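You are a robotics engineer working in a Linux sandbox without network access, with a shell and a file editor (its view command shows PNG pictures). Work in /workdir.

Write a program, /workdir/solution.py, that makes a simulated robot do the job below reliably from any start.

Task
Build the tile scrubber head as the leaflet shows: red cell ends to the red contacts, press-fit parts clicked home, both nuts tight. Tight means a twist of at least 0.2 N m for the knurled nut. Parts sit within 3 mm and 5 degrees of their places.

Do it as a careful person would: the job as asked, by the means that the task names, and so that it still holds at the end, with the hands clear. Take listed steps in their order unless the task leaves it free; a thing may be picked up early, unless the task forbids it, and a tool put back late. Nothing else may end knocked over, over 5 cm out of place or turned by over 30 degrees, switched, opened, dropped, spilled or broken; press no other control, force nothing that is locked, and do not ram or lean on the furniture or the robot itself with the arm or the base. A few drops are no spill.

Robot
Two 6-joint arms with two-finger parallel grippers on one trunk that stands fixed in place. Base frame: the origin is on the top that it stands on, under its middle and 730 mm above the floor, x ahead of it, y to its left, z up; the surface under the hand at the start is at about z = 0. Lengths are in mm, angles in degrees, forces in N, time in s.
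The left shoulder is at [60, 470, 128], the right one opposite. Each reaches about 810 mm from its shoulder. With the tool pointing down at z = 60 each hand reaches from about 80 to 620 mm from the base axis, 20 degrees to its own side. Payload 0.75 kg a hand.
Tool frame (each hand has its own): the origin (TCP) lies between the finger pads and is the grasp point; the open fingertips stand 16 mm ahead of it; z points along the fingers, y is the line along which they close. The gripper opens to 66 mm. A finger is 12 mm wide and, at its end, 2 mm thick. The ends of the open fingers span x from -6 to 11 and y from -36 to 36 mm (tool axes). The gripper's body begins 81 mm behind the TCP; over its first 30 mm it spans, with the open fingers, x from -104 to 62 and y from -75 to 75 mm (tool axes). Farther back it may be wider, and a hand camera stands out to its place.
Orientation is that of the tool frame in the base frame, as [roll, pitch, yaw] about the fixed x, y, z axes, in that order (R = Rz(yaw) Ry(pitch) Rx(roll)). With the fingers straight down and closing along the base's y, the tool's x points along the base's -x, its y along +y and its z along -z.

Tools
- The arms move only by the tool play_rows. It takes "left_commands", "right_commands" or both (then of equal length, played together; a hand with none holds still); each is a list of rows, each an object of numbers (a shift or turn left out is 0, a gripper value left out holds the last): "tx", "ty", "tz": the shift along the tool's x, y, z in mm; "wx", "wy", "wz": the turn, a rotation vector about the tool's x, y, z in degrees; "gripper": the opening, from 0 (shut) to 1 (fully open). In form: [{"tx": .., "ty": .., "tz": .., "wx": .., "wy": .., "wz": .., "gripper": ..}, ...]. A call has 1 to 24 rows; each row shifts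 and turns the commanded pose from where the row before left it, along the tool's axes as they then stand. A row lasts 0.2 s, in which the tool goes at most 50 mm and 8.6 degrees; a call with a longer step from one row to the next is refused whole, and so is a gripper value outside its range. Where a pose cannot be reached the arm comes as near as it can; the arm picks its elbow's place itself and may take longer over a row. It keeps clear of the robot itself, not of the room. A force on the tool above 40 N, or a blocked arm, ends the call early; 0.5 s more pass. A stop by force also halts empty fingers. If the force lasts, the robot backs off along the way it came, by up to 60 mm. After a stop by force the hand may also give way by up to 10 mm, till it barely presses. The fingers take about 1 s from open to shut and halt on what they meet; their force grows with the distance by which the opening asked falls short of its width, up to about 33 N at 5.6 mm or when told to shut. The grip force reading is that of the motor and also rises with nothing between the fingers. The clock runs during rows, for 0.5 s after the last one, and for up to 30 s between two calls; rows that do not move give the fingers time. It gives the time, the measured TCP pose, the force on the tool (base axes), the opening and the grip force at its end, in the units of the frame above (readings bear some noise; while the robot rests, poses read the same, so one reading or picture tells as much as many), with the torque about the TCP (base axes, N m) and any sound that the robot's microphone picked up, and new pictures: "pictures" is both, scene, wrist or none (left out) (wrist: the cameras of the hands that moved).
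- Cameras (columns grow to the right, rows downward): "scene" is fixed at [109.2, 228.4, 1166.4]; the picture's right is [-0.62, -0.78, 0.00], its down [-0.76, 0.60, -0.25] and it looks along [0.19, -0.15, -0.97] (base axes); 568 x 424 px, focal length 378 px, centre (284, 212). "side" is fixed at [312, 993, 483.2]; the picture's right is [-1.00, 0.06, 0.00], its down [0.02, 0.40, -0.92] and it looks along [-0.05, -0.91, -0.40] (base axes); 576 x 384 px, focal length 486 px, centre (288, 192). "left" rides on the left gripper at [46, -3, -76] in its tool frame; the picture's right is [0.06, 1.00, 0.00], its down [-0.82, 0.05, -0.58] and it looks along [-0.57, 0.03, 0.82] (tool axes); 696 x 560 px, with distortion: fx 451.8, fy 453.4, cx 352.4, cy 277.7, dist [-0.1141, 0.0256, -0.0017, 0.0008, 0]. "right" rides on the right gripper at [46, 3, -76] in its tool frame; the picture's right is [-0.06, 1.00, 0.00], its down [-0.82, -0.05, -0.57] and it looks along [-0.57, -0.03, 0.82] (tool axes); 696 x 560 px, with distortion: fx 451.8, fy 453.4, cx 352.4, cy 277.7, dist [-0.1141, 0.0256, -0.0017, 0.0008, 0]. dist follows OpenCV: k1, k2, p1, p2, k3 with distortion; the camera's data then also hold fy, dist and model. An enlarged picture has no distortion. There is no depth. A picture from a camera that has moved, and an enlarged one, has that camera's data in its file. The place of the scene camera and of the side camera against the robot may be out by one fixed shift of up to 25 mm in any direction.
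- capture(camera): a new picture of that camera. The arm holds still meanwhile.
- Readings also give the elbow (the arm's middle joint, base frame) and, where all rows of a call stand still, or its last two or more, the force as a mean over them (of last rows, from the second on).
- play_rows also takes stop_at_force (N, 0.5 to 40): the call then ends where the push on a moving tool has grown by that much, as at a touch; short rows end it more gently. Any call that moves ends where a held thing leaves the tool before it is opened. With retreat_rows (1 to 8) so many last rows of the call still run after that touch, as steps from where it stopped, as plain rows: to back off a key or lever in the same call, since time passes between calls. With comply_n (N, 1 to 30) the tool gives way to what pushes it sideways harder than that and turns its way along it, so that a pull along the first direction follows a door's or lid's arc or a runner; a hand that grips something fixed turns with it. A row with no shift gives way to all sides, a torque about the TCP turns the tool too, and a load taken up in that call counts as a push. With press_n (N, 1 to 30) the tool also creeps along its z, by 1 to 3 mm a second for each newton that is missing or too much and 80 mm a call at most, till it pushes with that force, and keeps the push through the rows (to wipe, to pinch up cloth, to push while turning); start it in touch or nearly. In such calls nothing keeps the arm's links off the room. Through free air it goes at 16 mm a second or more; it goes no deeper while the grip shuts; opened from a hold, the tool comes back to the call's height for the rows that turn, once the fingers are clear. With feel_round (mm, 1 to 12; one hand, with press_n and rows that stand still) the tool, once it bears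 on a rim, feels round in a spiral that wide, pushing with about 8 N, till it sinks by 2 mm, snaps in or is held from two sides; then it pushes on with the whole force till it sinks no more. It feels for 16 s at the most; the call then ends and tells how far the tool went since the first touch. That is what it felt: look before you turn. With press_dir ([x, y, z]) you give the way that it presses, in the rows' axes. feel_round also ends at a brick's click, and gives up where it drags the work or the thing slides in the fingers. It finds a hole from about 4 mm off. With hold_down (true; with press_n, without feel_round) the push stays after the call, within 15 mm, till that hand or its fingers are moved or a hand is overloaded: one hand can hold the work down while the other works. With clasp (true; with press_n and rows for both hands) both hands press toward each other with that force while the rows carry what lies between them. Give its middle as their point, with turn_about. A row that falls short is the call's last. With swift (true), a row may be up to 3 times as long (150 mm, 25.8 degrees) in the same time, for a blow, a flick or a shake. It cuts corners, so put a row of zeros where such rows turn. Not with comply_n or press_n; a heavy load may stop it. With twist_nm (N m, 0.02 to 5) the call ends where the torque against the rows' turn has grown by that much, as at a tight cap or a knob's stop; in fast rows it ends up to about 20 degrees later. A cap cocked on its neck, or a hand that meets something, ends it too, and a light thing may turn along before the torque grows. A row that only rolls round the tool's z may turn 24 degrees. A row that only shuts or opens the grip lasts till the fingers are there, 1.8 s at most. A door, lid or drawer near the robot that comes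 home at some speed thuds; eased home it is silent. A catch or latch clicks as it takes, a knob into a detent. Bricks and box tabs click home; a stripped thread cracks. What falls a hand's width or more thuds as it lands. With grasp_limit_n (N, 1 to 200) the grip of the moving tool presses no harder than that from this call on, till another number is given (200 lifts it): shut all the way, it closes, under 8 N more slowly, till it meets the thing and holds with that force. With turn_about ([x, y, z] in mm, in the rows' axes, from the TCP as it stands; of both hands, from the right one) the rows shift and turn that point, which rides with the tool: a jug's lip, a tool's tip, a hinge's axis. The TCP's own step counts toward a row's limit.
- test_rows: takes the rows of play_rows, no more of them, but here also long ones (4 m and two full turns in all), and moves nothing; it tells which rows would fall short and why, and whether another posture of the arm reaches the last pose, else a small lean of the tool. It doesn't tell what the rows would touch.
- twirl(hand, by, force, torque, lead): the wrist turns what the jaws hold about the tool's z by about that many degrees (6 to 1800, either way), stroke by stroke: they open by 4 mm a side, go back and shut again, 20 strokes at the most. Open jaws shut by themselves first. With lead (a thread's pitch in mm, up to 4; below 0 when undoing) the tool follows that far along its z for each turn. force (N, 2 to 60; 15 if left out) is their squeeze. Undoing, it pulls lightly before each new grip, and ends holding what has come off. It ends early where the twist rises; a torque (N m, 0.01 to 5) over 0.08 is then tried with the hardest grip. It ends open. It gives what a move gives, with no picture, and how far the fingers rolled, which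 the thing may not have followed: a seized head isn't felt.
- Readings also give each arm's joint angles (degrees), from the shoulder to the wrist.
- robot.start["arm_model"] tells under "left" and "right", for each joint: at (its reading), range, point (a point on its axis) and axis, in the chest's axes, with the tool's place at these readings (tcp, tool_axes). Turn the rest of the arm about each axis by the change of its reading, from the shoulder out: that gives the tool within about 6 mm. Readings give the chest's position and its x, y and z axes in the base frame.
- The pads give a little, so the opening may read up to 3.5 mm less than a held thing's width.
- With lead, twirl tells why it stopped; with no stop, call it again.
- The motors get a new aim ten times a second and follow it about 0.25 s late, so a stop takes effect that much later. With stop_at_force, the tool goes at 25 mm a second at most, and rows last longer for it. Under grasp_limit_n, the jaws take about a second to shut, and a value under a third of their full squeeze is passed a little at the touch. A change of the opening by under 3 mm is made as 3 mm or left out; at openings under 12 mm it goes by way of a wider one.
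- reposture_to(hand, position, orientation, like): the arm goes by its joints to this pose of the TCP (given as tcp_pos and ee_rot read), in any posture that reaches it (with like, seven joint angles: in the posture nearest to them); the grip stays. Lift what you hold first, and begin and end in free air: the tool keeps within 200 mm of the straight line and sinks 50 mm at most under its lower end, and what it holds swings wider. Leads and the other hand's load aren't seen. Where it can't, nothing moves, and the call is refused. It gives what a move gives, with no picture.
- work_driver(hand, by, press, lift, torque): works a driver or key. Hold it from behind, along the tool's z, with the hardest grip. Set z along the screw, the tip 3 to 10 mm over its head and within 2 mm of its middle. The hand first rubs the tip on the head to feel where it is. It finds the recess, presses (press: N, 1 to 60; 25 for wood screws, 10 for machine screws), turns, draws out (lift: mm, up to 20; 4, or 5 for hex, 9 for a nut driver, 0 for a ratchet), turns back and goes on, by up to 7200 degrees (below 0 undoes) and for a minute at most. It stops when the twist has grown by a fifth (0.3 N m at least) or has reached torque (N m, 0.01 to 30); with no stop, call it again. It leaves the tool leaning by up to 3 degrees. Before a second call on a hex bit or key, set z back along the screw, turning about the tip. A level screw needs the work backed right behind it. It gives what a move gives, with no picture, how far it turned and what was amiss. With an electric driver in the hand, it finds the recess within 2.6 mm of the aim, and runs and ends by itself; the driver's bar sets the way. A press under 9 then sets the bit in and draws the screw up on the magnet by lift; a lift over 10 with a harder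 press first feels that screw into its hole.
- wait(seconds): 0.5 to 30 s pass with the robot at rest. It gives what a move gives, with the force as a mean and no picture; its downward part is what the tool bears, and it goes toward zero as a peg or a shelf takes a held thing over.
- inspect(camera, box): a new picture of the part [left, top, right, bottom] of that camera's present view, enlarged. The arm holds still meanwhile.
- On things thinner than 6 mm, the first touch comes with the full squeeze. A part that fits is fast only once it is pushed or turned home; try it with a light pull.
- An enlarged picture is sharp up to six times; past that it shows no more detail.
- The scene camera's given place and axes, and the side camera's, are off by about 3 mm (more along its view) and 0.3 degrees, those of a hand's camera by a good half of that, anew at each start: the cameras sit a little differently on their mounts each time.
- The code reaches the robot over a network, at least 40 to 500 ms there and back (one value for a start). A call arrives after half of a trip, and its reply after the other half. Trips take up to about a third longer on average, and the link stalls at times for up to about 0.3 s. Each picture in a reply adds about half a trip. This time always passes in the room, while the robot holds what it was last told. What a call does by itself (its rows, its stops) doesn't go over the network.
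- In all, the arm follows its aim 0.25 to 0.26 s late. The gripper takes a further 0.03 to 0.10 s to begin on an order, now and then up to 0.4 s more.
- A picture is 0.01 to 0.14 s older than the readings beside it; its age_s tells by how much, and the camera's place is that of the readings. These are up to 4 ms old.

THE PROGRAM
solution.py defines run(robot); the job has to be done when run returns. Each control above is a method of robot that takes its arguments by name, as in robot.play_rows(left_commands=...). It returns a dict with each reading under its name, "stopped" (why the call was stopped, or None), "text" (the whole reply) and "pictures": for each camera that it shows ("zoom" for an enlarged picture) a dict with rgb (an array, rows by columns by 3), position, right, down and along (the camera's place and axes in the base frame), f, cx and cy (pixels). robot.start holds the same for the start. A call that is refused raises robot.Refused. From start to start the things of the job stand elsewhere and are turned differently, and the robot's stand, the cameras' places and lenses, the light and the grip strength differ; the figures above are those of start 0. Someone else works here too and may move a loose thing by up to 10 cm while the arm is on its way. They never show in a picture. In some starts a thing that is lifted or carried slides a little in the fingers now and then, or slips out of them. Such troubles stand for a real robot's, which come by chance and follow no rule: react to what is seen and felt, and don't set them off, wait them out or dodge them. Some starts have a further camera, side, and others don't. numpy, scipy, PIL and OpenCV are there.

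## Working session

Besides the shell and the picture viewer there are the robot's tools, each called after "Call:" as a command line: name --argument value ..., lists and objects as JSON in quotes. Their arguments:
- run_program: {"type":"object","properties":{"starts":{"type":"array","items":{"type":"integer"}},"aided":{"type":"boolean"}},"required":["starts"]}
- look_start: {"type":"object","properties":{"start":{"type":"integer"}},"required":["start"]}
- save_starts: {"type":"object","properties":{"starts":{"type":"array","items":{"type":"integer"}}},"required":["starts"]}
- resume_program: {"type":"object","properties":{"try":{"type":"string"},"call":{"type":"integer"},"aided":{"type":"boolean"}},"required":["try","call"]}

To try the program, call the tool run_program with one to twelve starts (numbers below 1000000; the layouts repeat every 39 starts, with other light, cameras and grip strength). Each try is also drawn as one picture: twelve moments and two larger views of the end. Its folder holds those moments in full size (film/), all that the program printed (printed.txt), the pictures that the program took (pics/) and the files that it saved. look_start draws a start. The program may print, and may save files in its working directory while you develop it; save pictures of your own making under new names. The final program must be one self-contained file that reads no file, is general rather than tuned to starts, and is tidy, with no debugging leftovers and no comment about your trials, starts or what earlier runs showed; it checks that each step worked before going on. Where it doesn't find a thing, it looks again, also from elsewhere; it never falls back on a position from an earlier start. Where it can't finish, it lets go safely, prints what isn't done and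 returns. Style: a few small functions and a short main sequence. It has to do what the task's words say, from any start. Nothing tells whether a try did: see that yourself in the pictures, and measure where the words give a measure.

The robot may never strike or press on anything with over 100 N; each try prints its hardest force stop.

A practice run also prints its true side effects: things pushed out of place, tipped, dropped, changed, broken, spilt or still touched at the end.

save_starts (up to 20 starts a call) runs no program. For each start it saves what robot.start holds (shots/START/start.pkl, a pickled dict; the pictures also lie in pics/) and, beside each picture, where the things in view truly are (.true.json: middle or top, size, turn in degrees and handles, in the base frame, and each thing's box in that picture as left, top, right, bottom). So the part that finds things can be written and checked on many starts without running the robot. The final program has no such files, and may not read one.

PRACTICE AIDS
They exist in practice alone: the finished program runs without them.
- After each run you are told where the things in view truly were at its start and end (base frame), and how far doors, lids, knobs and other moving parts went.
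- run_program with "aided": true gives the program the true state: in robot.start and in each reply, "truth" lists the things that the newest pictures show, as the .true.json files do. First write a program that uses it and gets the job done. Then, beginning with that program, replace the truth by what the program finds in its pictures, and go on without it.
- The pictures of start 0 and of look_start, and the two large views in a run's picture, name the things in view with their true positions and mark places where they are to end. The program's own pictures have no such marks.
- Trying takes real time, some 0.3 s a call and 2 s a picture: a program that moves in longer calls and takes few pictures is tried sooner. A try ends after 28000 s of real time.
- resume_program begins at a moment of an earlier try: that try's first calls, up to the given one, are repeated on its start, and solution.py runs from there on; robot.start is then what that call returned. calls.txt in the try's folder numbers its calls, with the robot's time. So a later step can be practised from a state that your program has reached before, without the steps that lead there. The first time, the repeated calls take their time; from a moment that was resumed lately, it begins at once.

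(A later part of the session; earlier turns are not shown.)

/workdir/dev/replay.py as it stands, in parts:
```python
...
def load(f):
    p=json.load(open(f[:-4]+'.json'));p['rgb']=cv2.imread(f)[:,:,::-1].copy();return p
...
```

```bash
cd /workdir; awk '$1>=340 && $1<=535' runs/016_start15/trace.txt | grep -v register | cut -c1-170 | head -210
```

```text
 340  784.7   roll 0 J6 147.8 tip [-55.5   2.6  67.8] w24.1 M -0.03 F [8.3, -11.8, 4.0] 33.5
 341  785.8   roll 20 J6 128.6 tip [-54.9   2.8  67.6] w24.1 M 0.08 F [1.3, -1.7, 0.5] 33.3
 342  786.8   roll 20 J6 108.6 tip [-53.9   2.6  67.5] w24.1 M -0.02 F [9.5, -17.2, 7.0] 32.7
 343  787.9   roll 20 J6 89.0 tip [-53.4   2.1  67.5] w24.1 M 0.10 F [6.2, -9.5, 3.0] 32.7
 344  789.1   roll 20 J6 69.9 tip [-53.1   1.5  67.5] w24.5 M 0.45 F [4.2, -8.0, 2.9] 33.2
 345  791.3   roll -80 J6 147.4 tip [-53.1   1.7  65.6] w35.3 M -0.01 F [3.2, -5.3, 0.8] 0.0
 345  791.3   SEEN s0.72 e67 [ 1.4 -0.3 -6.3 -0.3 -0.9 -0. ]
 346  793.6   stroke from [ 2.5 -1.2 -2.4] to [-1.4  1.2 -3.7] [-0.2  0.1  0.2]
 347  795.0   dip -3.7 push 0 went [-0.2  0.3  0.9] F [ 5.9 -9.  -1.5]
 348  796.4   roll 0 J6 147.6 tip [-55.1   2.8  64.9] w24.5 M 0.01 F [4.5, -6.5, 2.1] 32.9
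 349  797.4   roll 20 J6 130.2 tip [-54.6   3.4  64.4] w24.1 M 0.51 F [3.4, -6.1, 0.7] 32.8
 350  800.2   let go 35 w35.3
 350  800.2   SEEN s0.77 e69 [ 1.6 -0.3 -7.  -0.7 -0.1 -0. ]
 350  800.2 PART 12 knurled nut cpu 91
 353  815.4   sight knurled nut True T m2.38 s0.79 tilt 0 [  10.  -339.     7.3] moved [ 1.3 -1.   0.2] turned 0 arm [-0.3 -0.5 -2.2 -0.2  0.2  0. ]
 353  815.4  grip right w26 tooltilt 15 q [  16.   18.  106.   11.   67. -140.]
 354  818.6   sight knurled nut True  m2.35 s0.78 tilt 0 [  10.3 -339.     7.3] moved [ 0.3 -0.   0. ] turned 0 arm [-0.2 -0.4 -1.8 -0.1  0.1  0. ]
 355  819.8   fingers 36 -> 35.7 tip [   9.  -338.7   16. ]
 357  822.0   fingers 0 -> 24.1 tip [   9.7 -338.3    6. ]
 358  824.2   let go None w24.1
 358  824.2   hold s0.77 e57 slid [-1.1 -0.1  1.1  0.1 -1.5 -0. ] at [   8.9 -337.9   21.8] ax [ 1.5 -0.9] F [-1.5 -0.5 -8.5] w24.1
 358  824.2   flipped e23 
 358  824.2  place SEAT tooltilt 14 q [52. 50. 35. -2. 81.  4.]
 359  829.6   hold s0.68 e50 slid [ 0.2 -0.   0.2 -0.2  1.2  0. ] at [55.6  0.5 85.2] ax [0.3 0.4] F [-18.2 -24.9  -8.3] w24.1
 359  829.6   off [-0.3  0.6  9.3]
 359  829.6  lined up h 9.3
 360  833.9   dip 16.2 push 2 went [ -1.   -0.1 -11.6] F [ 2.2  3.5 11.9]
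 360  833.9   hold s0.70 e48 slid [-0.1 -0.   0.2 -0.1 -0.5  0. ] at [54.8 -0.1 73.5] ax [0.8 0.9] F [ 2.2  3.5 11.9] w24.1
 360  833.9   off [-1.1  0.1 -2.5]
 361  839.1   wiggle
 361  839.1   hold s0.71 e49 slid [-0.1  0.   0.1  0.1 -0.3 -0. ] at [55.8  0.9 73.4] ax [-0.5 -0.7] F [17.9 24.   9.1] w24.1
 361  839.1   off [-0.3  0.8 -2.6]
 362  842.4   let go None w24.1
 363  844.4   hold s0.68 e45 slid [ 0.   0.  -0.  -0.1  0.3  0. ] at [56.5 -0.4 80.8] ax [ 0.  -0.3] F [ 9.6 14.3  0.1] w24.1
 363  844.4   off [ 0.5 -0.5  4.8]
 363  844.4  lined up h 4.8
 364  847.9   dip 11.7 push 2 went [-0.3 -0.6 -7.4] F [-17.4 -21.4  -0.6]
 364  847.9   hold s0.71 e49 slid [ 0.  -0.  -0.1  0.1 -0.4 -0. ] at [56.1 -1.4 73.5] ax [0.2 0.1] F [-17.4 -21.4  -0.6] w24.1
 364  847.9   off [ 0.1 -1.3 -2.5]
 365  851.0 STOPPED stopped in row 7 (right hand): the force on the tool passed its limit at 40 N (the reading
 365  851.0 SETBACK in wiggle stopped in row 7 (right hand): the force on the tool passed its limit at 40 N (the reading
 366  853.5   let go None w24.1
 370  862.9 PART 12 knurled nut cpu 101
 370  862.9  place SEAT tooltilt 14 q [52. 49. 36. -3. 80.  4.]
 372  870.9   hold s0.66 e46 slid [-0.2 -0.1 -0.1  0.2 -0.1 -0.1] at [59.6  0.1 91.8] ax [-1.1 -1.2] F [3.1 5.7 5.9] w24.1
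 372  870.9   off [ 3.5 -0.  15.9]
 373  873.9   stroke from [ 3.5 -0.1 10.9] to [ 0.4 -0.5 -2.3] [-0.2  0.2 -0.1]
 373  873.9   hold s0.66 e45 slid [ 0.   0.1 -0.  -0.4 -0.1  0.1] at [56.2  0.2 78.5] ax [ 0.2 -0.4] F [-6.3 -9.8 -0.8] w24.1
 373  873.9   off [0.2 0.1 2.5]
 373  873.9  lined up h 2.5
 374  876.6   dip 9.4 push 2 went [-0.4  0.1 -5.3] F [ 8.4 10.4 15.3]
 374  876.6   hold s0.67 e46 slid [-0.2  0.   0.2 -0.3 -1.1  0.1] at [55.9  0.2 73.2] ax [-0.1 -1.1] F [ 8.4 10.4 15.3] w24.1
 374  876.6   off [-0.1  0.1 -2.7]
 375  881.2   wiggle
 375  881.2   hold s0.68 e47 slid [ 0.   0.1 -0.1 -0.3  0.3  0.1] at [57.6 -0.2 71.7] ax [ 0.1 -0.2] F [19.3 25.1  8. ] w24.1
 375  881.2   off [ 1.6 -0.3 -4.2]
 376  884.6   let go None w24.1
 377  887.1   hold s0.65 e45 slid [ 0.2 -0.1 -0.2  0.5  0.7 -0.1] at [56.1 -1.7 81.4] ax [-0.1  0.5] F [-16.  -21.2  -7.9] w24.1
 377  887.1   off [ 0.1 -1.6  5.5]
 378  889.8   stroke from [-0.  -1.9  0.5] to [ 0.1 -0.1 -3.4] [-0.6  0.3  0.2]
 378  889.8   hold s0.66 e45 slid [ 0.  -0.1 -0.   0.4 -0.1 -0.1] at [56.   0.1 77.5] ax [-0.3  0.4] F [6.2 9.3 5.6] w24.1
 378  889.8   off [-0.   0.2  1.5]
 378  889.8  lined up h 1.5
 379  892.8   dip 8.4 push 2 went [-0.6 -0.5 -4. ] F [-12.4 -15.6   0.9]
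 379  892.8   hold s0.66 e43 slid [-0.1 -0.1  0.   0.3 -0.6 -0.1] at [55.5 -0.7 73.3] ax [-0.7  0.6] F [-12.4 -15.6   0.9] w24.1
 379  892.8   off [-0.6 -0.6 -2.7]
 380  897.4   wiggle
 380  897.4   hold s0.69 e47 slid [-0.1  0.1  0.1 -0.6  0.   0.1] at [57.7 -0.2 71.6] ax [ 0.  -0.8] F [20.6 25.1  8.4] w24.1
 380  897.4   off [ 1.7 -0.3 -4.3]
 381  900.6   let go None w24.1
 382  903.2   hold s0.65 e46 slid [ 0.2  0.  -0.3  0.2  0.9 -0.1] at [55.7 -1.5 85.9] ax [0.3 0.3] F [-18.7 -24.5  -7.9] w24.1
 382  903.2   off [-0.2 -1.5 10. ]
 383  905.8   stroke from [-0.4 -1.7  5. ] to [-0.3 -1.3  0.3] [-0.7  0.6  0. ]
 383  905.8   hold s0.65 e47 slid [-0.1 -0.   0.2  0.2 -0.5 -0. ] at [56.  -1.  80.9] ax [-0.2  0.1] F [1.6 2.  4.1] w24.1
 383  905.8   off [-0.1 -1.   5. ]
 383  905.8  lined up h 5.0
 384  908.8   dip 11.9 push 2 went [-1.  -1.2 -7.5] F [-11.9 -15.5   3.7]
 384  908.8   hold s0.68 e47 slid [-0.  -0.1  0.1  0.2 -0.1 -0. ] at [54.8 -2.5 73.4] ax [0.3 0.9] F [-11.9 -15.5   3.7] w24.1
 384  908.8   off [-1.2 -2.4 -2.6]
 385  911.8 STOPPED stopped in row 7 (right hand): the force on the tool passed its limit at 40 N (the reading
 385  911.8 SETBACK in wiggle stopped in row 7 (right hand): the force on the tool passed its limit at 40 N (the reading
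 386  914.3   let go None w24.1
 391  927.5   hold s0.77 e58 slid [-0.2  0.1 -0.6  0.2 -1.4 -0.1] at [   8.2 -337.2   13.8] ax [ 2.8 -2.1] F [-11.5  -2.5   0.7] w24.1
 393  932.8   let go 38 w38.1
 406  936.6 survey origin [393.7  12.5  17. ] missing [] inside [] scene moved [-0.8  1.7 -0.  -0.  -0.  -0.4]
 406  936.6 PART 12 knurled nut cpu 118
 407  947.2   sight knurled nut True T m2.41 s0.80 tilt 0 [   8.1 -338.7    7.3] moved [0.3 0.4 0.2] turned 0 arm [-0.2 -0.4 -2.1 -0.2  0.2  0. ]
 407  947.2  grip right w26 tooltilt 15 q [  17.   17.  107.   11.   66. -140.]
 408  950.4   sight knurled nut True  m2.34 s0.78 tilt 0 [   8.8 -339.2    7.2] moved [ 0.7 -0.6 -0.1] turned 0 arm [ 0.1 -0.1 -0.6 -0.1 -0.   0. ]
 409  951.6   fingers 36 -> 36.0 tip [   7.5 -336.3   17.3]
 411  954.6   stroke from [1.1 0.6 2.2] to [ 0.6 -0.   0.3] [ 0.2 -0.   0.3]
 412  955.6   fingers 0 -> 24.1 tip [   7.4 -338.9    5.7]
 413  957.9   let go None w24.1
 413  957.9   hold s0.76 e57 slid [-1.4 -0.2  0.4  0.6 -1.3 -0.2] at [   7.1 -338.5   22.1] ax [ 1.3 -1.2] F [-2.1 -0.4 -8.6] w24.1
 413  957.9   flipped e22 
 413  957.9  place SEAT tooltilt 14 q [52. 49. 37. -2. 79.  4.]
 414  963.1   hold s0.67 e49 slid [ 0.2 -0.1  0.3 -0.3  1.2  0.1] at [54.3  0.9 84.2] ax [0.5 0.2] F [ -9.4 -12.2  -1.9] w24.1
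 414  963.1   off [-1.7  1.   8.3]
 415  965.9   stroke from [-1.9  0.7  3.3] to [-1.1 -0.7 -6. ] [-1.2  1.1  0.2]
 415  965.9   hold s0.69 e49 slid [-0.   0.   0.  -0.2 -0.3  0. ] at [55.1 -0.5 75.1] ax [0.7 0.5] F [-18.1 -22.3  -5.7] w24.1
 415  965.9   off [-0.8 -0.4 -0.8]
 415  965.9  lined up h -0.8
 416  968.2   dip 6.1 push 2 went [ 2.   0.  -2.3] F [-11.3 -14.6   0.4]
 416  968.2   hold s0.71 e48 slid [-0.1  0.   0.  -0.1 -0.4  0. ] at [57.1 -0.5 72.4] ax [0.6 0.3] F [-11.3 -14.6   0.4] w24.1
 416  968.2   off [ 1.2 -0.5 -3.6]
 417  970.6   hold s0.73 e49 slid [-0.   0.   0.   0.1  0.1 -0. ] at [58.1 -0.5 70. ] ax [-0.4 -0. ] F [16.6 18.8  5.5] w24.1
 417  970.6   off [ 2.1 -0.5  1. ]
 418  974.6   let go 31 w31.1
 418  974.6   SEEN s0.72 e72 [ 2.3 -0.7 -1.7  0.   0.3  0. ]
 423  995.1   SEEN s0.72 e58 [ 1.3 -0.6 -1.2  1.1  0.1 -0. ]
 424  997.5   stroke from [ 1.1 -0.7 15.6] to [-1.2  2.6 -3.1] [0.5 0.4 0.2]
 425  999.4   stroke from [-1.2  2.6 -3.1] to [ 0.6  1.5 -6. ] [ 0.2  0.  -0. ]
 426 1001.0   dip -6.0 push 0 went [-1.   0.6  0.9] F [ 19.4 -23.4   3.3]
 427 1005.8 STOPPED stopped in row 15 (left hand): the held thing left the tool; the commanded pose is now the
 427 1005.8 SETBACK in roll stopped in row 15 (left hand): the held thing left the tool; the commanded pose is now the
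 428 1009.2   let go 16 w16.1
 444 1016.4 survey origin [393.7  12.5  17. ] missing [] inside [] scene moved [-0.8  0.6 -0.  -0.   0.   0.4]
 444 1016.4 PART 12 knurled nut cpu 130
 446 1032.8   SEEN s0.74 e60 [ 0.6 -0.6 -2.3  1.4 -0.3  0. ]
 447 1035.4   stroke from [ 1.3 -2.8 12.6] to [-1.2  0.3 -4. ] [ 0.4  0.4 -0.2]
 448 1037.0   dip -4.0 push 0 went [ 0.4  0.5 -0.4] F [-1.9  1.9 -7.2]
 449 1042.6 STOPPED stopped in row 15 (left hand): the held thing left the tool; the commanded pose is now the
 449 1042.6 SETBACK in roll stopped in row 15 (left hand): the held thing left the tool; the commanded pose is now the
 450 1046.0   let go 8 w8.0
 466 1053.4 survey origin [393.7  12.5  17. ] missing [] inside [] scene moved [ 0.1 -0.2 -0.  -0.   0.  -0.1]
 466 1053.4 PART 12 knurled nut cpu 135
 468 1069.5   SEEN s0.71 e57 [ 1.3 -1.1 -1.7  1.9  0.1 -0. ]
 469 1072.0   stroke from [ 0.  1. 19.] to [-0.2  0.8 -3.1] [ 0.4 -0.  -0.1]
 470 1073.4   dip -3.1 push 0 went [-0.8  0.3 -1.7] F [ 19.6 -23.2   2.4]
 471 1078.0   roll 300 J6 -152.2 tip [56.4 -3.1 69.9] w24.8 M 0.03 F [-13.9, 12.9, -9.1] 10.4
 472 1082.0   roll -300 J6 147.0 tip [56.2 -2.7 68.5] w34.6 M -0.05 F [10.7, -12.3, 4.7] 0.1
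 472 1082.0   SEEN s0.74 e62 [ 1.6 -1.1 -2.4  0.4 -1.3 -0. ]
 473 1084.1   stroke from [-1.1 -2.7 -1.1] to [-1.6  0.1 -2. ] [ 0.3  0.3 -0.2]
 474 1089.0   roll 300 J6 -152.1 tip [57.2 -2.8 68.6] w24.8 M 0.08 F [9.9, -12.6, 0.4] 10.4
 475 1093.0   roll -300 J6 147.2 tip [56.9 -2.9 71.8] w34.6 M -0.01 F [7.5, -8.6, 4.2] 0.1
 475 1093.0   SEEN s0.74 e61 [ 1.6 -1.1 -3.5  0.5 -1.4 -0. ]
 476 1095.3   stroke from [-0.5 -2.7  1.8] to [-0.6  0.4 -2.6] [ 0.7  0.5 -0. ]
 477 1096.7   dip -2.6 push 0 went [0.6 0.  5.1] F [ 12.9 -15.9   2.9]
 478 1101.9   roll 300 J6 -152.4 tip [58.1 -2.2 77.8] w24.5 M 0.03 F [-7.0, 8.6, 0.9] 10.3
 479 1105.9   roll -300 J6 146.9 tip [57.9 -2.3 77.9] w35.3 M -0.03 F [2.0, -3.6, 1.2] 0.0
 479 1105.9   SEEN s0.75 e63 [ 1.4 -1.1 -4.3  1.  -0.4  0. ]
 480 1108.0   stroke from [ 0.4 -2.4  8.2] to [-0.1 -0.3  3.9] [ 0.3  0.2 -0.2]
 481 1109.2   dip 3.9 push 0 went [-0.5  1.1 -5.4] F [-17.3  20.5  -4.9]
 482 1114.3   roll 300 J6 -152.2 tip [62.1 -3.9 71.7] w24.5 M 0.14 F [3.5, -4.8, -0.2] 11.7
 483 1118.3   roll -300 J6 147.0 tip [62.9 -3.  76.1] w34.6 M -0.01 F [-14.4, 16.7, -4.1] 0.1
 483 1118.3   SEEN s0.76 e60 [ 1.7 -1.1 -5.1  0.9 -1.6  0. ]
 484 1120.8   stroke from [ 4.9 -2.9  0.9] to [-0.1  0.9  1.3] [ 0.7  0.7 -0.1]
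 485 1122.0   roll 0 J6 147.6 tip [57.1  1.6 69.8] w24.1 M -0.03 F [10.0, -13.1, 4.9] 33.8
 486 1123.0   roll 20 J6 128.7 tip [58.5  1.7 72.6] w24.1 M 0.06 F [5.6, -5.1, 0.8] 32.9
 487 1124.1   roll 20 J6 108.4 tip [59.8  1.2 74.1] w24.5 M 0.06 F [7.3, -7.9, 1.8] 32.8
 488 1125.1   roll 20 J6 88.5 tip [60.9  0.4 74.3] w24.5 M 0.06 F [4.6, -5.2, 0.3] 33.2
 489 1126.1   roll 20 J6 68.5 tip [61.6 -0.6 74.8] w24.5 M 0.03 F [7.0, -8.1, 2.7] 33.1
 490 1127.1   roll 20 J6 48.6 tip [61.7 -2.1 75.1] w24.5 M 0.08 F [4.2, -4.4, 0.1] 32.8
 491 1128.2   roll 20 J6 28.5 tip [61.4 -3.2 75.7] w24.1 M 0.03 F [-3.4, 3.5, -0.3] 33.0
 492 1129.3   roll 20 J6 8.2 tip [60.9 -4.5 76. ] w24.1 M 0.06 F [8.1, -9.8, 3.7] 33.0
 493 1130.5   roll 20 J6 -11.9 tip [59.8 -5.6 77. ] w24.1 M 0.12 F [-15.9, 16.5, -7.0] 33.1
 494 1131.5   roll 20 J6 -31.6 tip [58.7 -5.9 77.8] w24.1 M 0.09 F [-9.8, 11.8, -4.8] 33.4
 495 1132.5   roll 20 J6 -51.5 tip [57.8 -6.2 77.2] w24.1 M 0.10 F [10.7, -13.7, 8.2] 32.9
 496 1133.5   roll 20 J6 -71.4 tip [56.4 -6.2 77.5] w24.1 M 0.11 F [-8.8, 9.7, -3.0] 33.5
 497 1135.2 STOPPED stopped in row 2 (left hand): the held thing left the tool; the commanded pose is now the 
 497 1135.2 SETBACK in roll stopped in row 2 (left hand): the held thing left the tool; the commanded pose is now the 
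 498 1138.6   let go 8 w8.0
 514 1147.0 survey origin [393.7  12.5  17. ] missing [] inside [] scene moved [ 1.5 -1.2 -0.   0.  -0.   0.1]
 514 1147.0 PART 12 knurled nut cpu 141
 516 1162.4   SEEN s0.71 e56 [ 1.3 -0.8 -6.2  2.2  0.7  0. ]
 517 1165.0   stroke from [-0.4  0.8 21.1] to [ 1.8 -1.1 -2.5] [0.2 0.1 0.3]
 518 1166.4   dip -2.5 push 0 went [ 1.4 -0.9  7.7] F [-9.1 10.1 -6.4]
 519 1167.6   roll 0 J6 147.5 tip [58.4 -2.6 74.2] w24.5 M -0.06 F [14.4, -18.2, 9.7] 33.1
 520 1168.6   roll 20 J6 128.2 tip [58.5 -2.9 74.7] w24.5 M 0.04 F [10.5, -12.6, 10.7] 32.7
 521 1169.7   roll 20 J6 108.2 tip [58.5 -3.2 74.9] w24.5 M 0.04 F [15.6, -18.1, 10.1] 32.4
 522 1170.7   roll 20 J6 88.2 tip [57.6 -2.8 75.4] w24.5 M 0.04 F [-16.8, 19.3, -10.2] 32.7
 523 1171.7   roll 20 J6 68.1 tip [58. -3. 75.] w24.1 M 0.00 F [15.9, -19.9, 9.5] 33.5
 524 1172.8   roll 20 J6 48.2 tip [57.8 -2.8 75.4] w24.1 M 0.09 F [10.3, -10.9, 4.9] 33.3
 525 1174.0   roll 20 J6 28.2 tip [57.8 -3.  76.3] w24.1 M 0.07 F [-1.3, 2.2, -1.6] 33.2
 526 1175.0   roll 20 J6 8.3 tip [57.4 -2.6 77.6] w23.8 M 0.04 F [-19.1, 21.9, -9.5] 33.0
 527 1176.0   roll 20 J6 -11.5 tip [58.3 -2.4 76.4] w23.8 M 0.06 F [4.8, -4.7, 6.8] 33.4
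 528 1177.0   roll 20 J6 -31.6 tip [58.1 -2.3 77.6] w23.8 M 0.04 F [2.7, -1.8, 1.0] 32.8
 529 1178.1   roll 20 J6 -51.7 tip [58.6 -2.6 77.4] w23.4 M 0.07 F [16.5, -17.1, 9.3] 33.5
 530 1179.6 STOPPED stopped in row 2 (left hand): the force on the tool passed its limit at 40 N (the readings
 530 1179.6 SETBACK in roll stopped in row 2 (left hand): the force on the tool passed its limit at 40 N (the readings
 530 1179.6 GAVE UP
 534 1188.1 END cpu 143 wall 9621 [[[-0.12, -2.15, -0.81, -0.18, -0.33, -0.27], [0.16, -0.64, 0.09, 0.11, 0.22, 0.24]], [[-0.16, -2.22, -0.78, -0.21, -0.27, -0.2], [0.11,
```

```bash
cd /workdir; for s in 3 5 7 8 14 16; do echo "== $s"; awk '/PART 12/{f=1} /PART 13/{f=0} f' runs/016_start$s/trace.txt | grep -v -e register -e ' hold ' -e 'roll 20' -e 'roll 7' -e 'sight' -e 'fingers ' -e flipped| sed -e 's/stopped in row/row/; s/  */ /g' | cut -c1-110 | awk '/SETBACK/{for(i=n-7;i<n;i++)print a[i];print;print "--"} {a[n++]=$0}' | head -30; done
```

```text
== 3
 534 1297.0 off [ 0.3 0.2 -3.1]
 535 1298.9 off [ 1.6 -0.5 -1.4]
 536 1302.0 let go 31 w31.0
 536 1302.0 SEEN s0.72 e72 [ 1.2 0.4 -0.9 0.7 0.1 0. ]
 538 1309.8 SEEN s0.73 e60 [ 0.5 0.8 -0.4 0.3 0.4 -0. ]
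 539 1311.9 stroke from [ 0.6 -0.9 14.4] to [-1. 2.2 -0.1] [0.2 0.2 0.1]
 540 1315.0 STOPPED row 8 (left hand): the held thing left the tool; the commanded pose is now the 
 540 1315.0 SETBACK in roll row 8 (left hand): the held thing left the tool; the commanded pose is now the 
--
== 5
 339 846.8 dip 8.1 push 2 went [ 0.7 -0.3 -7.7] F [-12.6 14.8 -2.1]
 339 846.8 off [ 0.6 0.1 -6.4]
 340 850.3 let go 32 w31.5
 340 850.3 SEEN s0.76 e76 [ 0.7 -0.2 -0.2 0.4 -0. 0. ]
 342 858.4 SEEN s0.75 e63 [ 0.6 -0.5 -1. 0.8 0.1 0. ]
 343 860.7 dip 5.6 push 0 went [-0.6 1.3 -8.4] F [-13.5 16.5 -3.2]
 344 865.6 STOPPED row 15 (left hand): the held thing left the tool; the commanded pose is now the
 344 865.6 SETBACK in roll row 15 (left hand): the held thing left the tool; the commanded pose is now the
--
== 7
 327 975.1 wiggle
 327 975.1 off [-0.4 0.8 -6.5]
 328 979.5 let go 32 w31.7
 328 979.5 SEEN s0.68 e64 [ 0.8 0.9 -1.4 -0.1 -0.9 -0. ]
 330 988.6 SEEN s0.75 e63 [-0.7 -0.5 -0.5 0.3 0.7 -0. ]
 331 991.6 stroke from [ 0.8 0.8 23. ] to [-0.7 -0.6 0. ] [-0.1 -0.1 0. ]
 332 996.5 STOPPED row 15 (right hand): the force on the tool passed its limit at 40 N (the readin
 332 996.5 SETBACK in roll row 15 (right hand): the force on the tool passed its limit at 40 N (the readin
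--
== 8
 385 939.0 stroke from [ 2.1 -2.7 2.3] to [-0.8 0. 0.3] [ 0.8 0.7 -0.1]
 386 943.5 roll 300 J6 -154.3 tip [55.6 -1.4 74.9] w24.8 M 0.01 F [14.5, -16.6, 5.0] 9.8
 387 947.6 roll -300 J6 144.9 tip [57.4 -2.9 84.6] w34.8 M 0.05 F [-18.2, 21.6, -6.2] 0.1
 387 947.6 SEEN s0.77 e64 [-1. 0.1 -3.7 0.7 -0.2 0. ]
 388 950.4 stroke from [ 2.8 -4. 14. ] to [-0.9 -1.6 -3.6] [ 0.3 0.2 -0.1]
 389 952.0 dip -3.6 push 0 went [ 1.5 -1.5 9.5] F [-9. 10.3 -6.1]
 390 956.1 STOPPED row 13 (left hand): the held thing left the tool; the commanded pose is now the
 390 956.1 SETBACK in roll row 13 (left hand): the held thing left the tool; the commanded pose is now the
--
== 14
 370 911.9 off [-0.9 2.4 -1.9]
 371 915.1 stroke from [-1. 2.5 -6.9] to [-0.6 0.1 -1.9] [ 0.2 -0. 0.2]
 371 915.1 off [-0.4 0.3 2.7]
 371 915.1 lined up h 2.7
 372 918.7 dip 9.6 push 2 went [-0.5 0.7 -4.5] F [-15.4 18.9 0.9]
 372 918.7 off [-1.1 1.1 -1.9]
 373 922.8 STOPPED row 15 (left hand): the force on the tool passed its limit at 40 N (the reading
 373 922.8 SETBACK in wiggle row 15 (left hand): the force on the tool passed its limit at 40 N (the reading
--
 404 1020.1 roll 0 J6 146.9 tip [56.7 0.8 70. ] w24.5 M 0.04 F [14.8, -20.0, 7.4] 33.0
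 425 1046.1 roll -309 J6 146.9 tip [56.1 -2.3 72.5] w34.7 M 0.02 F [10.5, -14.1, 4.2] 0.1
 425 1046.1 SEEN s0.76 e62 [ 0.3 -1.1 -4.6 1.1 0.3 -0. ]
 426 1048.3 stroke from [-0.4 -2.8 3. ] to [ 1.1 -0.2 3.4] [-0. -0. -0.3]
 427 1049.6 dip 3.4 push 0 went [ 0.6 -0.8 1.4] F [-0.1 0.3 4.5]
 428 1050.9 roll 0 J6 146.9 tip [57.3 -1.5 73.6] w24.6 M 0.01 F [7.4, -9.9, 3.6] 33.3
 440 1063.8 STOPPED row 1 (left hand): the held thing left the tool; the commanded pose is now the 
 440 1063.8 SETBACK in let_go row 1 (left hand): the held thing left the tool; the commanded pose is now the 
--
== 16
 360 834.7 dip -3.2 push 0 went [ 0.8 -1. 4.3] F [ 10.3 -11.5 2.3]
 361 836.1 roll 0 J6 149.7 tip [56.7 -3.1 71.8] w24.4 M 0.01 F [-17.9, 21.3, -3.5] 32.8
 377 856.4 roll -300 J6 149.1 tip [58.1 -0.9 72.8] w34.6 M -0.03 F [-1.0, 2.6, -3.8] 0.1
 377 856.4 SEEN s0.77 e64 [-0.6 -0.8 -5.7 1.2 -0.2 0. ]
 378 858.2 dip 3.8 push 0 went [ 1. -0.9 -2.2] F [0. 0.4 1.3]
 379 859.5 roll 0 J6 149.2 tip [55.7 -3. 82.5] w24.1 M 0.01 F [-8.4, 7.3, 4.7] 33.0
 391 872.2 STOPPED row 1 (left hand): the held thing left the tool; the commanded pose is now the 
 391 872.2 SETBACK in let_go row 1 (left hand): the held thing left the tool; the commanded pose is now the 
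--
```

```bash
cd /workdir; grep -n "NUT\b" src/d_parts.py | cut -c1-260; grep -n -i "stud" src/*.py | cut -c1-220; sed -n '/^class Seat/,$p' src/d_parts.py | cut -c1-200
```

```text
132:NUT = Kind("knurled nut", gear_shapes(20, 12.7, 13.45, 4.1, 14.1, [(7.6, 0, 1), (7.6, 4.1, 0.5)], 3.3, 4.4), dict(yellow=1),
165:            *seats_of(NUT, STUDS, SOLE + 4 + THREAD, RIM + 17.3),
src/d_parts.py:7:IDLER_PINS, DRIVE_PINS, STUDS = [(0, 18), (0, -18)], [(0, 60), (0, -60)], [(-56, 0), (56, 0)]
src/d_parts.py:25:    for at in STUDS:
src/d_parts.py:66:    for at in STUDS:
src/d_parts.py:165:            *seats_of(NUT, STUDS, SOLE + 4 + THREAD, RIM + 17.3),
src/i_work.py:334:        raise Setback("the nut is not on its stud")
class Seat:
    """A part's pose in the assembly, its way in from the mouth, the play there, how high it may seem after a light push, and if it clicks."""

    def __init__(self, kind, pose, depth, play=1.2, slack=3, clicks=False):
        self.kind, self.pose, self.depth, self.play, self.slack, self.clicks = kind, pose, depth, play, slack, clicks
        self.part, self.tried, self.tamps = None, False, 0


def seats_of(kind, places, z, mouth, rotation=np.eye(3), **fit):
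    return [Seat(kind, frame((*place, z), rotation), mouth - z, **fit) for place in places]


def leaflet_steps(red_sides):
    """All seats in the leaflet's order; red_sides tells for each cell holder on which side (y) its red contact is."""
    cells = [Seat(CELL, frame((x, y - 32.7 * end, DECK + 11.6), rx(-90 * end)), 14.2, slack=8.5, clicks=True)
             for (x, y), end in zip(CRADLES, red_sides)]
    return [*seats_of(FUSE, [FUSE_SOCKET], DECK, DECK + 9.25, rz(90), slack=8.5, clicks=True),
            *seats_of(MODULE, [MODULE_SOCKET], DECK, DECK + 9.25, rz(90), slack=8.5, clicks=True),
            *seats_of(MOTOR, [WELL], DECK - 20, DECK, slack=3.5, clicks=True),
            *cells,
            *seats_of(IDLER, IDLER_PINS, BOSS, BOSS + 13),
            *seats_of(PINION, [WELL], DECK + 13.9, DECK + 25, play=0.8, slack=5, clicks=True),
            *seats_of(DRIVE, DRIVE_PINS, BOSS, BOSS + 13),
            *seats_of(PLATE, [(0, 0)], SOLE, SHAFT_TOP, play=1.8, slack=6),
            *seats_of(NUT, STUDS, SOLE + 4 + THREAD, RIM + 17.3),
            *seats_of(DISC, DRIVE_PINS, SOLE + 6.6, SHAFT_TOP),
            *seats_of(RING, DRIVE_PINS, SOLE + 11.6, SOLE + 22.6, play=0.9, slack=5.5),
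            *seats_of(LOCK, DRIVE_PINS, SOLE + 22.6, SHAFT_TOP, slack=8, clicks=True)]
```

```bash
cd /workdir; awk '/PART 7/{f=1} f' runs/016_start17/trace.txt | sed -e 's/  */ /g' | cut -c1-150 | head -64
```

```text
 237 657.2 PART 7 pinion cpu 147
 238 662.3 sight pinion True T m1.45 s0.50 tilt 0 [163.5 371.3 8. ] moved [ 2. 2.4 -0.1] turned 0 arm [ 0.1 -0.1 0.8 -0. -0.1 -0. ]
 238 662.3 grip left w13 tooltilt 8 q [ 13. 41. 64. -5. 82. -47.]
 239 666.5 sight pinion True m1.67 s0.57 tilt 0 [163.8 370.8 7.9] moved [ 0.3 -0.5 -0.1] turned 0 arm [ 0.2 0.1 1.6 0. -0.1 -0. ]
 240 667.9 fingers 23 -> 23.3 tip [160.8 372.7 15.8]
 241 669.8 stroke from [-2.8 1.7 -4. ] to [-1.4 0.7 -3.8] [-0.1 -0.1 0.1]
 243 672.8 stroke from [-1.3 0.3 -2.6] to [-1.6 -0.4 -3.9] [-0. 0.1 0.1]
 244 674.8 stroke from [-1.6 -0.4 -3.9] to [-2.3 1.3 -2.5] [-0.1 0.1 0.1]
 245 676.7 stroke from [-2.3 1.3 -2.5] to [-1.4 0.6 -0.1] [-0.3 -0.6 -0.1]
 246 678.0 fingers 0 -> 11.1 tip [162.5 372.1 10.4]
 247 680.5 let go None w11.1
 247 680.5 hold s0.62 e25 slid [-0.8 0.2 1.8 -0.8 -0.6 -0.1] at [161.4 370.3 19.1] ax [-0.6 0.2] F [ 2.4 -1. -8. ] w11.1
 247 680.5 flipped e-2 
 247 680.5 place SEAT tooltilt 8 q [ 49. 45. 47. 6. 84. 137.]
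 249 688.0 register True s0.51 e353 [-0.9 -1.1 0.9 0. -0.2 -0. ]
 249 688.0 hold s0.54 e22 slid [ 0.3 0.1 0.1 -0.2 1.5 -0. ] at [22.8 15.4 64.8] ax [-0.6 2.4] F [-0.5 1.8 3.7] w11.1
 249 688.0 off [-4.2 -2.3 12.6]
 250 691.1 stroke from [-4.5 -2.2 7.5] to [-2.3 3.1 -6.3] [ 0.6 0.3 -0.2]
 250 691.1 register True s0.48 e274 [-0.1 -0.1 0.1 0.1 -0. 0. ]
 250 691.1 hold s0.60 e26 slid [-0.2 0.1 0. -0.4 -0.8 -0. ] at [24.8 20.8 51. ] ax [ 0.3 -1.1] F [-11.3 13.1 -1.6] w11.1
 250 691.1 off [-2.1 2.6 -1.2]
 251 694.3 stroke from [-2.5 3.2 -6.3] to [-3.1 1.5 -6.2] [0.5 0.8 0.1]
 251 694.3 register True s0.48 e276 [ 0. -0.2 0.2 -0. -0. 0. ]
 251 694.3 hold s0.52 e20 slid [-0.1 0.1 -0.2 -0.1 -0.7 0. ] at [24.1 18.9 51.4] ax [ 0.5 -0.8] F [-3.6 2.3 4.1] w11.1
 251 694.3 off [-2.7 0.8 -0.8]
 252 697.4 stroke from [-3.1 1.3 -5.9] to [-2.4 2.4 -7.4] [1.2 0.5 0.1]
 252 697.4 register True s0.48 e266 [-0.2 -0.2 0.1 0. 0. 0. ]
 252 697.4 hold s0.54 e23 slid [-0. 0. 0. -0.1 0.2 -0. ] at [24.5 19.7 50. ] ax [ 0.4 -0.6] F [-17.1 17.2 -2.4] w11.1
 252 697.4 off [-2.3 1.7 -2.2]
 253 700.6 stroke from [-2.7 2.1 -7.3] to [-3.6 2.3 -6.8] [0.5 0.6 0.1]
 253 700.6 register True s0.48 e279 [ 0.1 -0. 0.1 0. -0. 0. ]
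 253 700.6 hold s0.51 e20 slid [ 0.1 0. -0.1 -0.1 0.2 -0. ] at [23.8 19.8 50.7] ax [ 0.4 -0. ] F [-13.5 13.6 -2.5] w11.1
 253 700.6 off [-3. 1.8 -1.5]
 254 703.8 stroke from [-3.4 2.2 -6.6] to [-1.6 2.2 -5. ] [ 0.1 -0.1 -0.2]
 254 703.8 register True s0.47 e255 [-0.2 -0.1 -0.1 0. 0. 0. ]
 254 703.8 hold s0.54 e22 slid [-0.2 0.1 0. -0.1 -0.7 -0. ] at [25.4 19.9 52.1] ax [-0.3 -0.4] F [-3.9 2.6 2.9] w11.1
 254 703.8 off [-1.6 1.8 -0.1]
 255 707.0 stroke from [-1.9 2.3 -5.1] to [-1.7 1.8 -8.4] [ 0.4 0.1 -0.1]
 255 707.0 register True s0.47 e250 [-0.2 0. 0.4 0.1 0. 0. ]
 255 707.0 hold s0.56 e23 slid [ 0.1 -0. 0.1 -0.1 0.9 -0. ] at [25.4 19.4 49.2] ax [-0.1 0.8] F [ 7.7 -8.2 5. ] w11.1
 255 707.0 off [-1.5 1.5 -3. ]
 256 710.1 stroke from [-1.9 1.8 -8.1] to [-2.4 2.8 -2.6] [ 0.2 0.3 -0.2]
 256 710.1 register True s0.49 e289 [-0.1 -0.4 0.1 -0. -0. 0. ]
 256 710.1 hold s0.52 e22 slid [ 0.1 0.1 -0.1 -0. -0. -0. ] at [24.7 20. 54.9] ax [-0. 0.1] F [-15.7 20.4 -5.3] w11.1
 256 710.1 off [-2.2 2. 2.7]
 257 713.5 stroke from [-2.5 2.4 -2.4] to [-2.4 3.5 -6.4] [0.3 0.1 0.1]
 257 713.5 SETBACK in line_up the part does not come to rest over its seat
 258 716.4 let go None w11.1
 258 716.4 register True s0.54 e386 [-0.2 -0.5 0.2 0.2 0.1 -0. ]
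 258 716.4 housing moved False
 258 716.4 PART 7 pinion cpu 159
 258 716.4 place SEAT tooltilt 7 q [ 49. 45. 48. 4. 83. 138.]
 259 719.3 register True s0.50 e313 [-0.2 -0.6 0.1 0.1 0.1 0. ]
 259 719.3 hold s0.53 e20 slid [ 0. -0. -0.1 -0. -0.1 -0. ] at [24.2 20.2 55.9] ax [ 0.1 -0.2] F [0.9 0.3 4.6] w11.1
 259 719.3 off [-2.7 2.1 3.7]
 260 722.5 stroke from [-3.1 2.5 -1.3] to [-1.9 2.4 -4.2] [ 0.3 0. -0.1]
 260 722.5 register True s0.48 e288 [ 0.2 0.3 0.1 0.1 -0. 0.1]
 260 722.5 hold s0.58 e25 slid [-0. 0.1 0.1 -0. 0.3 -0. ] at [25.5 20.4 53. ] ax [-0.3 0.3] F [-1.3 -0.6 4.7] w11.1
 260 722.5 off [-1.4 2.4 0.8]
 261 725.8 stroke from [-1.7 2.8 -4.3] to [-2.3 2.1 -5.8] [-0.5 -0.1 -0.1]
 261 725.8 register True s0.50 e279 [-0.2 0.1 0.1 0. 0. 0. ]
 261 725.8 hold s0.56 e24 slid [-0.1 -0. 0.2 -0.1 0.1 -0. ] at [24.7 19.9 51.4] ax [-0.3 1. ] F [ 1.7 -2.7 5. ] w11.1
 261 725.8 off [-2.2 2. -0.8]
 262 729.0 stroke from [-2.5 2.3 -5.9] to [-2.9 2.4 -7. ] [0.6 0.6 0. ]
```

```bash
cd /workdir; cat > tmp/t8.py <<'E'
import sys,pickle,numpy as np
np.set_printoptions(precision=1,suppress=True,linewidth=200)
r,s=sys.argv[1].split(':');names=sys.argv[2].split(',')
L=pickle.load(open(f'/workdir/runs/{r}_start{s}/log.pkl','rb'))
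last={}
for i,(n,k,rec) in enumerate(L['calls'],1):
    for t in rec.get('truth') or []:
        nm=t.get('name') or t.get('thing')
        if any(x in nm for x in names):
            c=np.array(t.get('centre',t.get('top')),float)
            key=(nm,round(c[1]/30) if abs(c[0]-395)<80 and abs(c[1])<130 else 'out')
            if key[1]=='out': continue
            if key not in last or np.abs(c-last[key]).max()>float(sys.argv[3]): print(i,nm,c,t.get('yaw'),t.get('tilt'));last[key]=c
E
python3 tmp/t8.py 016:18 fuse,motor 1.4 | tail -22; awk '/ PART /' runs/016_start18/trace.txt | cut -c1-50 | tr '\n' ';' | sed 's/  */ /g' | cut -c1-900
```

```text
390 fuse [439.  84.  60.] 89.0 1
393 motor [422.  24.  46.] 175.0 0
393 fuse [439.  84.  58.] 89.0 1
399 motor [422.  24.  48.] 175.0 1
399 fuse [439.  84.  60.] 89.0 1
400 motor [421.  24.  50.] 175.0 2
400 fuse [438.  84.  62.] 89.0 2
402 motor [421.  24.  52.] 175.0 3
402 fuse [437.  84.  64.] 89.0 4
404 motor [420.  24.  54.] 175.0 5
404 fuse [436.  84.  66.] 89.0 5
406 fuse [435.  84.  68.] 89.0 5
409 motor [419.  24.  56.] 175.0 6
413 motor [420.  24.  54.] 175.0 5
419 motor [422.  24.  54.] 175.0 5
419 fuse [438.  84.  67.] 89.0 5
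427 motor [422.  24.  56.] 175.0 6
427 fuse [438.  84.  69.] 89.0 6
429 fuse [437.  84.  71.] 89.0 7
430 motor [421.  23.  58.] 175.0 7
432 motor [421.  23.  54.] 174.0 5
432 fuse [437.  83.  67.] 89.0 5
 26 73.7 PART 0 fuse cpu 25; 44 101.2 PART 0 fuse cpu 51; 71 187.9 PART 1 control module cpu 56; 89 227.9 PART 2 motor cpu 59; 124 323.1 PART 3 cell cpu 68; 136 351.6 PART 4 cell cpu 71; 151 393.1 PART 5 idler gear cpu 76; 165 437.2 PART 6 idler gear cpu 80; 182 486.9 PART 7 pinion cpu 87; 192 516.6 PART 8 drive gear cpu 90; 204 551.9 PART 9 drive gear cpu 95; 215 582.8 PART 10 sole plate cpu 98; 243 631.6 PART 11 knurled nut cpu 108; 347 821.5 PART 12 knurled nut cpu 121; 466 1051.6 PART 13 driving disc cpu 136; 485 1114.4 PART 13 driving disc cpu 143; 518 1180.8 PART 13 driving disc cpu 154; 535 1237.3 PART 13 driving disc cpu 159; 577 1337.8 PART 13 driving disc cpu 173; 598 1407.0 PART 13 driving disc cpu 180;
```

```bash
cd /workdir; awk '$1>=376 && $1<=436' runs/016_start18/trace.txt | grep -v register| sed -e 's/  */ /g' | cut -c1-110 | head -70; cat tmp/j.py | head -20
```

```text
 376 911.0 roll 300 J6 -149.0 tip [55.9 -0.1 75.2] w24.6 M 0.05 F [2.6, -4.9, 2.8] 9.6
 377 915.1 roll -300 J6 150.8 tip [56.8 -0.6 78.2] w34.8 M -0.07 F [14.6, -15.4, 6.5] 0.0
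 377 915.1 SEEN s0.73 e60 [-0.8 -0.1 -4. 0.8 -0.8 0. ]
 378 917.3 stroke from [ 1.3 -2.8 8.9] to [0.1 0.6 1.9] [ 0.5 0.4 -0. ]
 379 918.6 roll 0 J6 150.5 tip [55.5 2. 71.1] w24.4 M 0.03 F [-12.5, 12.5, -1.6] 32.6
 380 919.8 roll 20 J6 131.3 tip [54.7 2.5 74.4] w24.6 M 0.10 F [-22.0, 24.6, -10.4] 33.4
 381 920.9 roll 20 J6 111.4 tip [55.6 2.3 75.3] w24.9 M 0.08 F [-15.0, 15.7, -8.9] 33.0
 382 922.0 roll 20 J6 91.6 tip [55.9 1.6 76.1] w24.9 M 0.07 F [-10.8, 11.2, -6.6] 32.9
 383 923.1 roll 20 J6 71.3 tip [56.6 0.8 76.3] w24.9 M 0.05 F [-22.1, 23.9, -12.8] 32.9
 384 924.2 roll 20 J6 51.5 tip [56.5 -0.5 76.9] w24.9 M 0.06 F [-14.0, 14.5, -8.9] 33.4
 385 925.5 roll 20 J6 31.0 tip [56.3 -1.6 77.2] w24.6 M 0.05 F [-1.8, 0.6, -3.5] 33.2
 386 926.6 roll 20 J6 11.2 tip [55.8 -2.6 77.6] w24.4 M 0.06 F [-21.7, 23.7, -13.1] 32.8
 387 927.7 roll 20 J6 -8.8 tip [54.8 -3.5 78.1] w24.1 M 0.09 F [-18.2, 19.6, -9.2] 33.0
 388 928.8 roll 20 J6 -28.6 tip [53.6 -4.1 78.8] w24.1 M 0.10 F [-19.6, 21.3, -9.7] 32.9
 389 930.0 roll 20 J6 -48.7 tip [52.5 -4.7 79.4] w24.4 M 0.14 F [9.0, -8.8, 3.1] 33.0
 390 931.1 roll 20 J6 -68.7 tip [52.7 -4.4 77.5] w24.6 M 0.07 F [13.9, -15.2, 4.0] 32.5
 391 932.2 roll 20 J6 -88.8 tip [51.3 -3.5 78.2] w24.6 M 0.06 F [-5.9, 4.5, -2.7] 33.0
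 392 933.4 roll 20 J6 -109.0 tip [50.9 -2.2 77.7] w24.4 M 0.05 F [5.3, -6.0, 1.1] 32.7
 393 934.5 roll 20 J6 -129.1 tip [52.1 -0.8 75.1] w24.4 M -0.02 F [13.6, -14.3, 1.7] 32.6
 394 935.6 roll 20 J6 -148.8 tip [52.8 0.5 75.1] w24.1 M 0.07 F [-21.4, 25.1, -12.0] 33.2
 395 939.8 roll -300 J6 150.4 tip [54. 0.1 77.4] w35.1 M -0.05 F [11.4, -13.3, 4.8] 0.1
 395 939.8 SEEN s0.74 e62 [-0.9 -0.2 -5.2 0.6 0.4 -0. ]
 396 943.0 stroke from [-2.2 -1.5 8.4] to [ 2.1 -1. -2.5] [-0.2 -0. 0.2]
 397 944.5 dip -2.5 push 0 went [ 0.4 -0.1 3.5] F [-7.9 9. -7.8]
 398 945.8 roll 0 J6 150.7 tip [57. -0.1 70.1] w24.4 M 0.05 F [-10.4, 10.8, -0.9] 32.5
 399 947.0 roll 20 J6 131.4 tip [55.8 -0.1 72.9] w24.6 M 0.13 F [-13.8, 13.9, -4.6] 32.8
 400 948.1 roll 20 J6 111.5 tip [54.6 -0.3 75.5] w24.9 M 0.11 F [-20.0, 20.9, -10.1] 32.7
 401 949.2 roll 20 J6 91.7 tip [54.3 -0.7 76.5] w24.9 M 0.09 F [-13.7, 14.6, -9.3] 32.8
 402 950.3 roll 20 J6 71.4 tip [53.5 -0.6 78.3] w24.9 M 0.01 F [-16.5, 18.7, -7.3] 33.3
 403 951.4 roll 20 J6 51.7 tip [52.9 -0.7 79.6] w24.9 M 0.01 F [-4.0, 4.8, -3.4] 33.7
 404 952.5 roll 20 J6 31.5 tip [52.2 -0.9 80.9] w24.9 M 0.05 F [-22.1, 22.7, -12.4] 32.9
 405 953.8 roll 20 J6 11.2 tip [51.3 -1.1 82.1] w24.6 M 0.09 F [-21.9, 23.8, -12.6] 33.3
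 406 954.9 roll 20 J6 -8.6 tip [50.7 -1.2 83. ] w24.4 M -0.00 F [-0.2, -1.6, -3.5] 33.1
 407 956.0 roll 20 J6 -28.5 tip [49.7 -1.4 83.7] w24.1 M 0.01 F [-1.0, 0.3, -3.1] 32.9
 408 957.1 roll 20 J6 -48.5 tip [49.3 -1.5 84. ] w24.1 M 0.09 F [-2.9, 1.6, -3.3] 32.8
 409 958.2 roll 20 J6 -68.5 tip [48.1 -1.6 85.6] w24.1 M 0.11 F [-16.2, 16.1, -7.9] 33.3
 410 959.3 roll 20 J6 -88.3 tip [48.2 -1.4 84.7] w24.4 M 0.08 F [-9.5, 8.8, -6.7] 33.4
 411 960.4 roll 20 J6 -108.4 tip [47.9 -0.8 84.8] w24.4 M 0.08 F [7.8, -10.5, 1.9] 32.9
 412 961.5 roll 20 J6 -128.7 tip [48.6 -0.3 84.6] w24.4 M -0.02 F [11.1, -12.7, 2.7] 33.6
 413 962.8 roll 20 J6 -148.8 tip [49.5 0.3 83.2] w24.4 M 0.00 F [8.1, -6.6, 0.3] 33.1
 414 966.9 roll -300 J6 150.6 tip [50.1 0.7 85.4] w35.4 M -0.04 F [-5.8, 6.0, -2.5] 0.0
 414 966.9 UNSEEN s0.13 e-14 [ 1.5 -0.1 -3.4 -0.5 -0.1 -0. ]
 415 970.9 stroke from [-4.8 -0.6 16.8] to [-0.2 -3.3 6.8] [-0.9 -0.5 0.1]
 416 972.8 stroke from [-0.2 -3.3 6.8] to [-0.6 -1.7 6.8] [-0.3 -0.2 0.1]
 417 974.7 stroke from [-0.6 -1.7 6.8] to [ 2.1 -1.1 6.9] [-0.5 -0.2 0.3]
 418 976.6 dip 6.9 push 0 went [ 0.3 -0.1 -0.2] F [-2.2 0.4 11.7]
 419 978.1 roll 0 J6 151.0 tip [54.1 -2.8 75.5] w23.8 M -0.01 F [5.9, -9.1, 3.0] 32.6
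 420 979.2 roll 20 J6 132.3 tip [53.5 -2.9 75.7] w24.1 M 0.14 F [9.4, -10.7, 7.5] 33.2
 421 980.4 roll 20 J6 111.8 tip [52.8 -3.3 76.4] w24.4 M 0.17 F [6.1, -7.7, 5.0] 33.0
 422 981.5 roll 7 J6 104.7 tip [51.7 -2.8 77.1] w24.4 M 0.16 F [-24.2, 26.8, -5.8] 32.8
 423 982.6 roll 7 J6 97.7 tip [50.9 -2.9 78. ] w24.4 M 0.15 F [-24.1, 26.9, -11.5] 33.4
 424 983.7 roll 20 J6 78.2 tip [50.4 -2.3 78. ] w24.4 M 0.14 F [-17.4, 19.2, -9.5] 32.8
 425 984.9 roll 20 J6 57.7 tip [49.8 -1.8 78.4] w24.6 M 0.11 F [-10.2, 11.1, -6.0] 33.3
 426 986.0 roll 20 J6 38.4 tip [49.9 -1. 78.7] w24.6 M 0.21 F [6.4, -8.3, 2.2] 32.8
 427 987.1 roll 7 J6 30.9 tip [49.8 -0.6 79.3] w24.4 M 0.17 F [-17.2, 18.5, -8.5] 33.4
 428 988.2 roll 7 J6 24.2 tip [49.2 -0. 80.1] w24.4 M 0.22 F [-23.3, 24.3, -12.4] 33.2
 429 989.4 roll 7 J6 17.1 tip [48.5 0.1 80.9] w24.4 M 0.28 F [-22.0, 24.8, -11.0] 33.3
 430 990.5 roll 7 J6 10.6 tip [47.6 -0.1 81.6] w24.4 M 0.30 F [-8.4, 7.1, -4.7] 32.8
 431 991.6 roll 7 J6 3.6 tip [46.7 -0.4 82.3] w24.4 M 0.35 F [-22.7, 23.3, -11.8] 32.8
 432 994.5 roll -149 J6 150.8 tip [49.4 -0. 85.1] w35.4 M -0.06 F [2.2, -2.5, 0.6] 0.0
 432 994.5 UNSEEN s0.14 e-12 [ 1.3 -0.4 -5.8 1. -0.1 -0. ]
 433 998.3 stroke from [-5.5 -1.3 16.5] to [-0.8 -3. 6.7] [-0.8 -0.4 0.2]
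 434 1000.2 stroke from [-0.8 -3. 6.7] to [ 0.9 -2.4 7. ] [-0.7 -0.5 0. ]
 435 1002.1 stroke from [ 0.9 -2.4 7. ] to [ 1.9 -0.6 7.1] [-0.6 -0.3 0.3]
 436 1003.8 dip 7.1 push 0 went [ 0.2 0. -0. ] F [-13.5 14.9 6.8]
import sys
__name__='x'
exec(open('/workdir/dev/ev.py').read())
R=Run(sys.argv[1]);hand=sys.argv[2]
for c in range(int(sys.argv[3]),int(sys.argv[4])+1):
    name,kw,rep=R.calls[c-1][:3]
    rows=kw.get(hand+'_commands') or []
    q=np.array(rep[hand+'_joint angles']) if hand+'_joint angles' in rep else None
    print(c,name,len(rows),'t',rep['time'],'q',q,'pos',rep[hand+'_tcp_pos'],'F',rep[hand+'_contact_force'],'w',rep[hand+'_gripper_width'],(rep['stopped'] or '')[:30], '|', [l for l in rep['text'].split('\n') if 'reach' in l or 'short' in l or 'slow' in l][:2])
```

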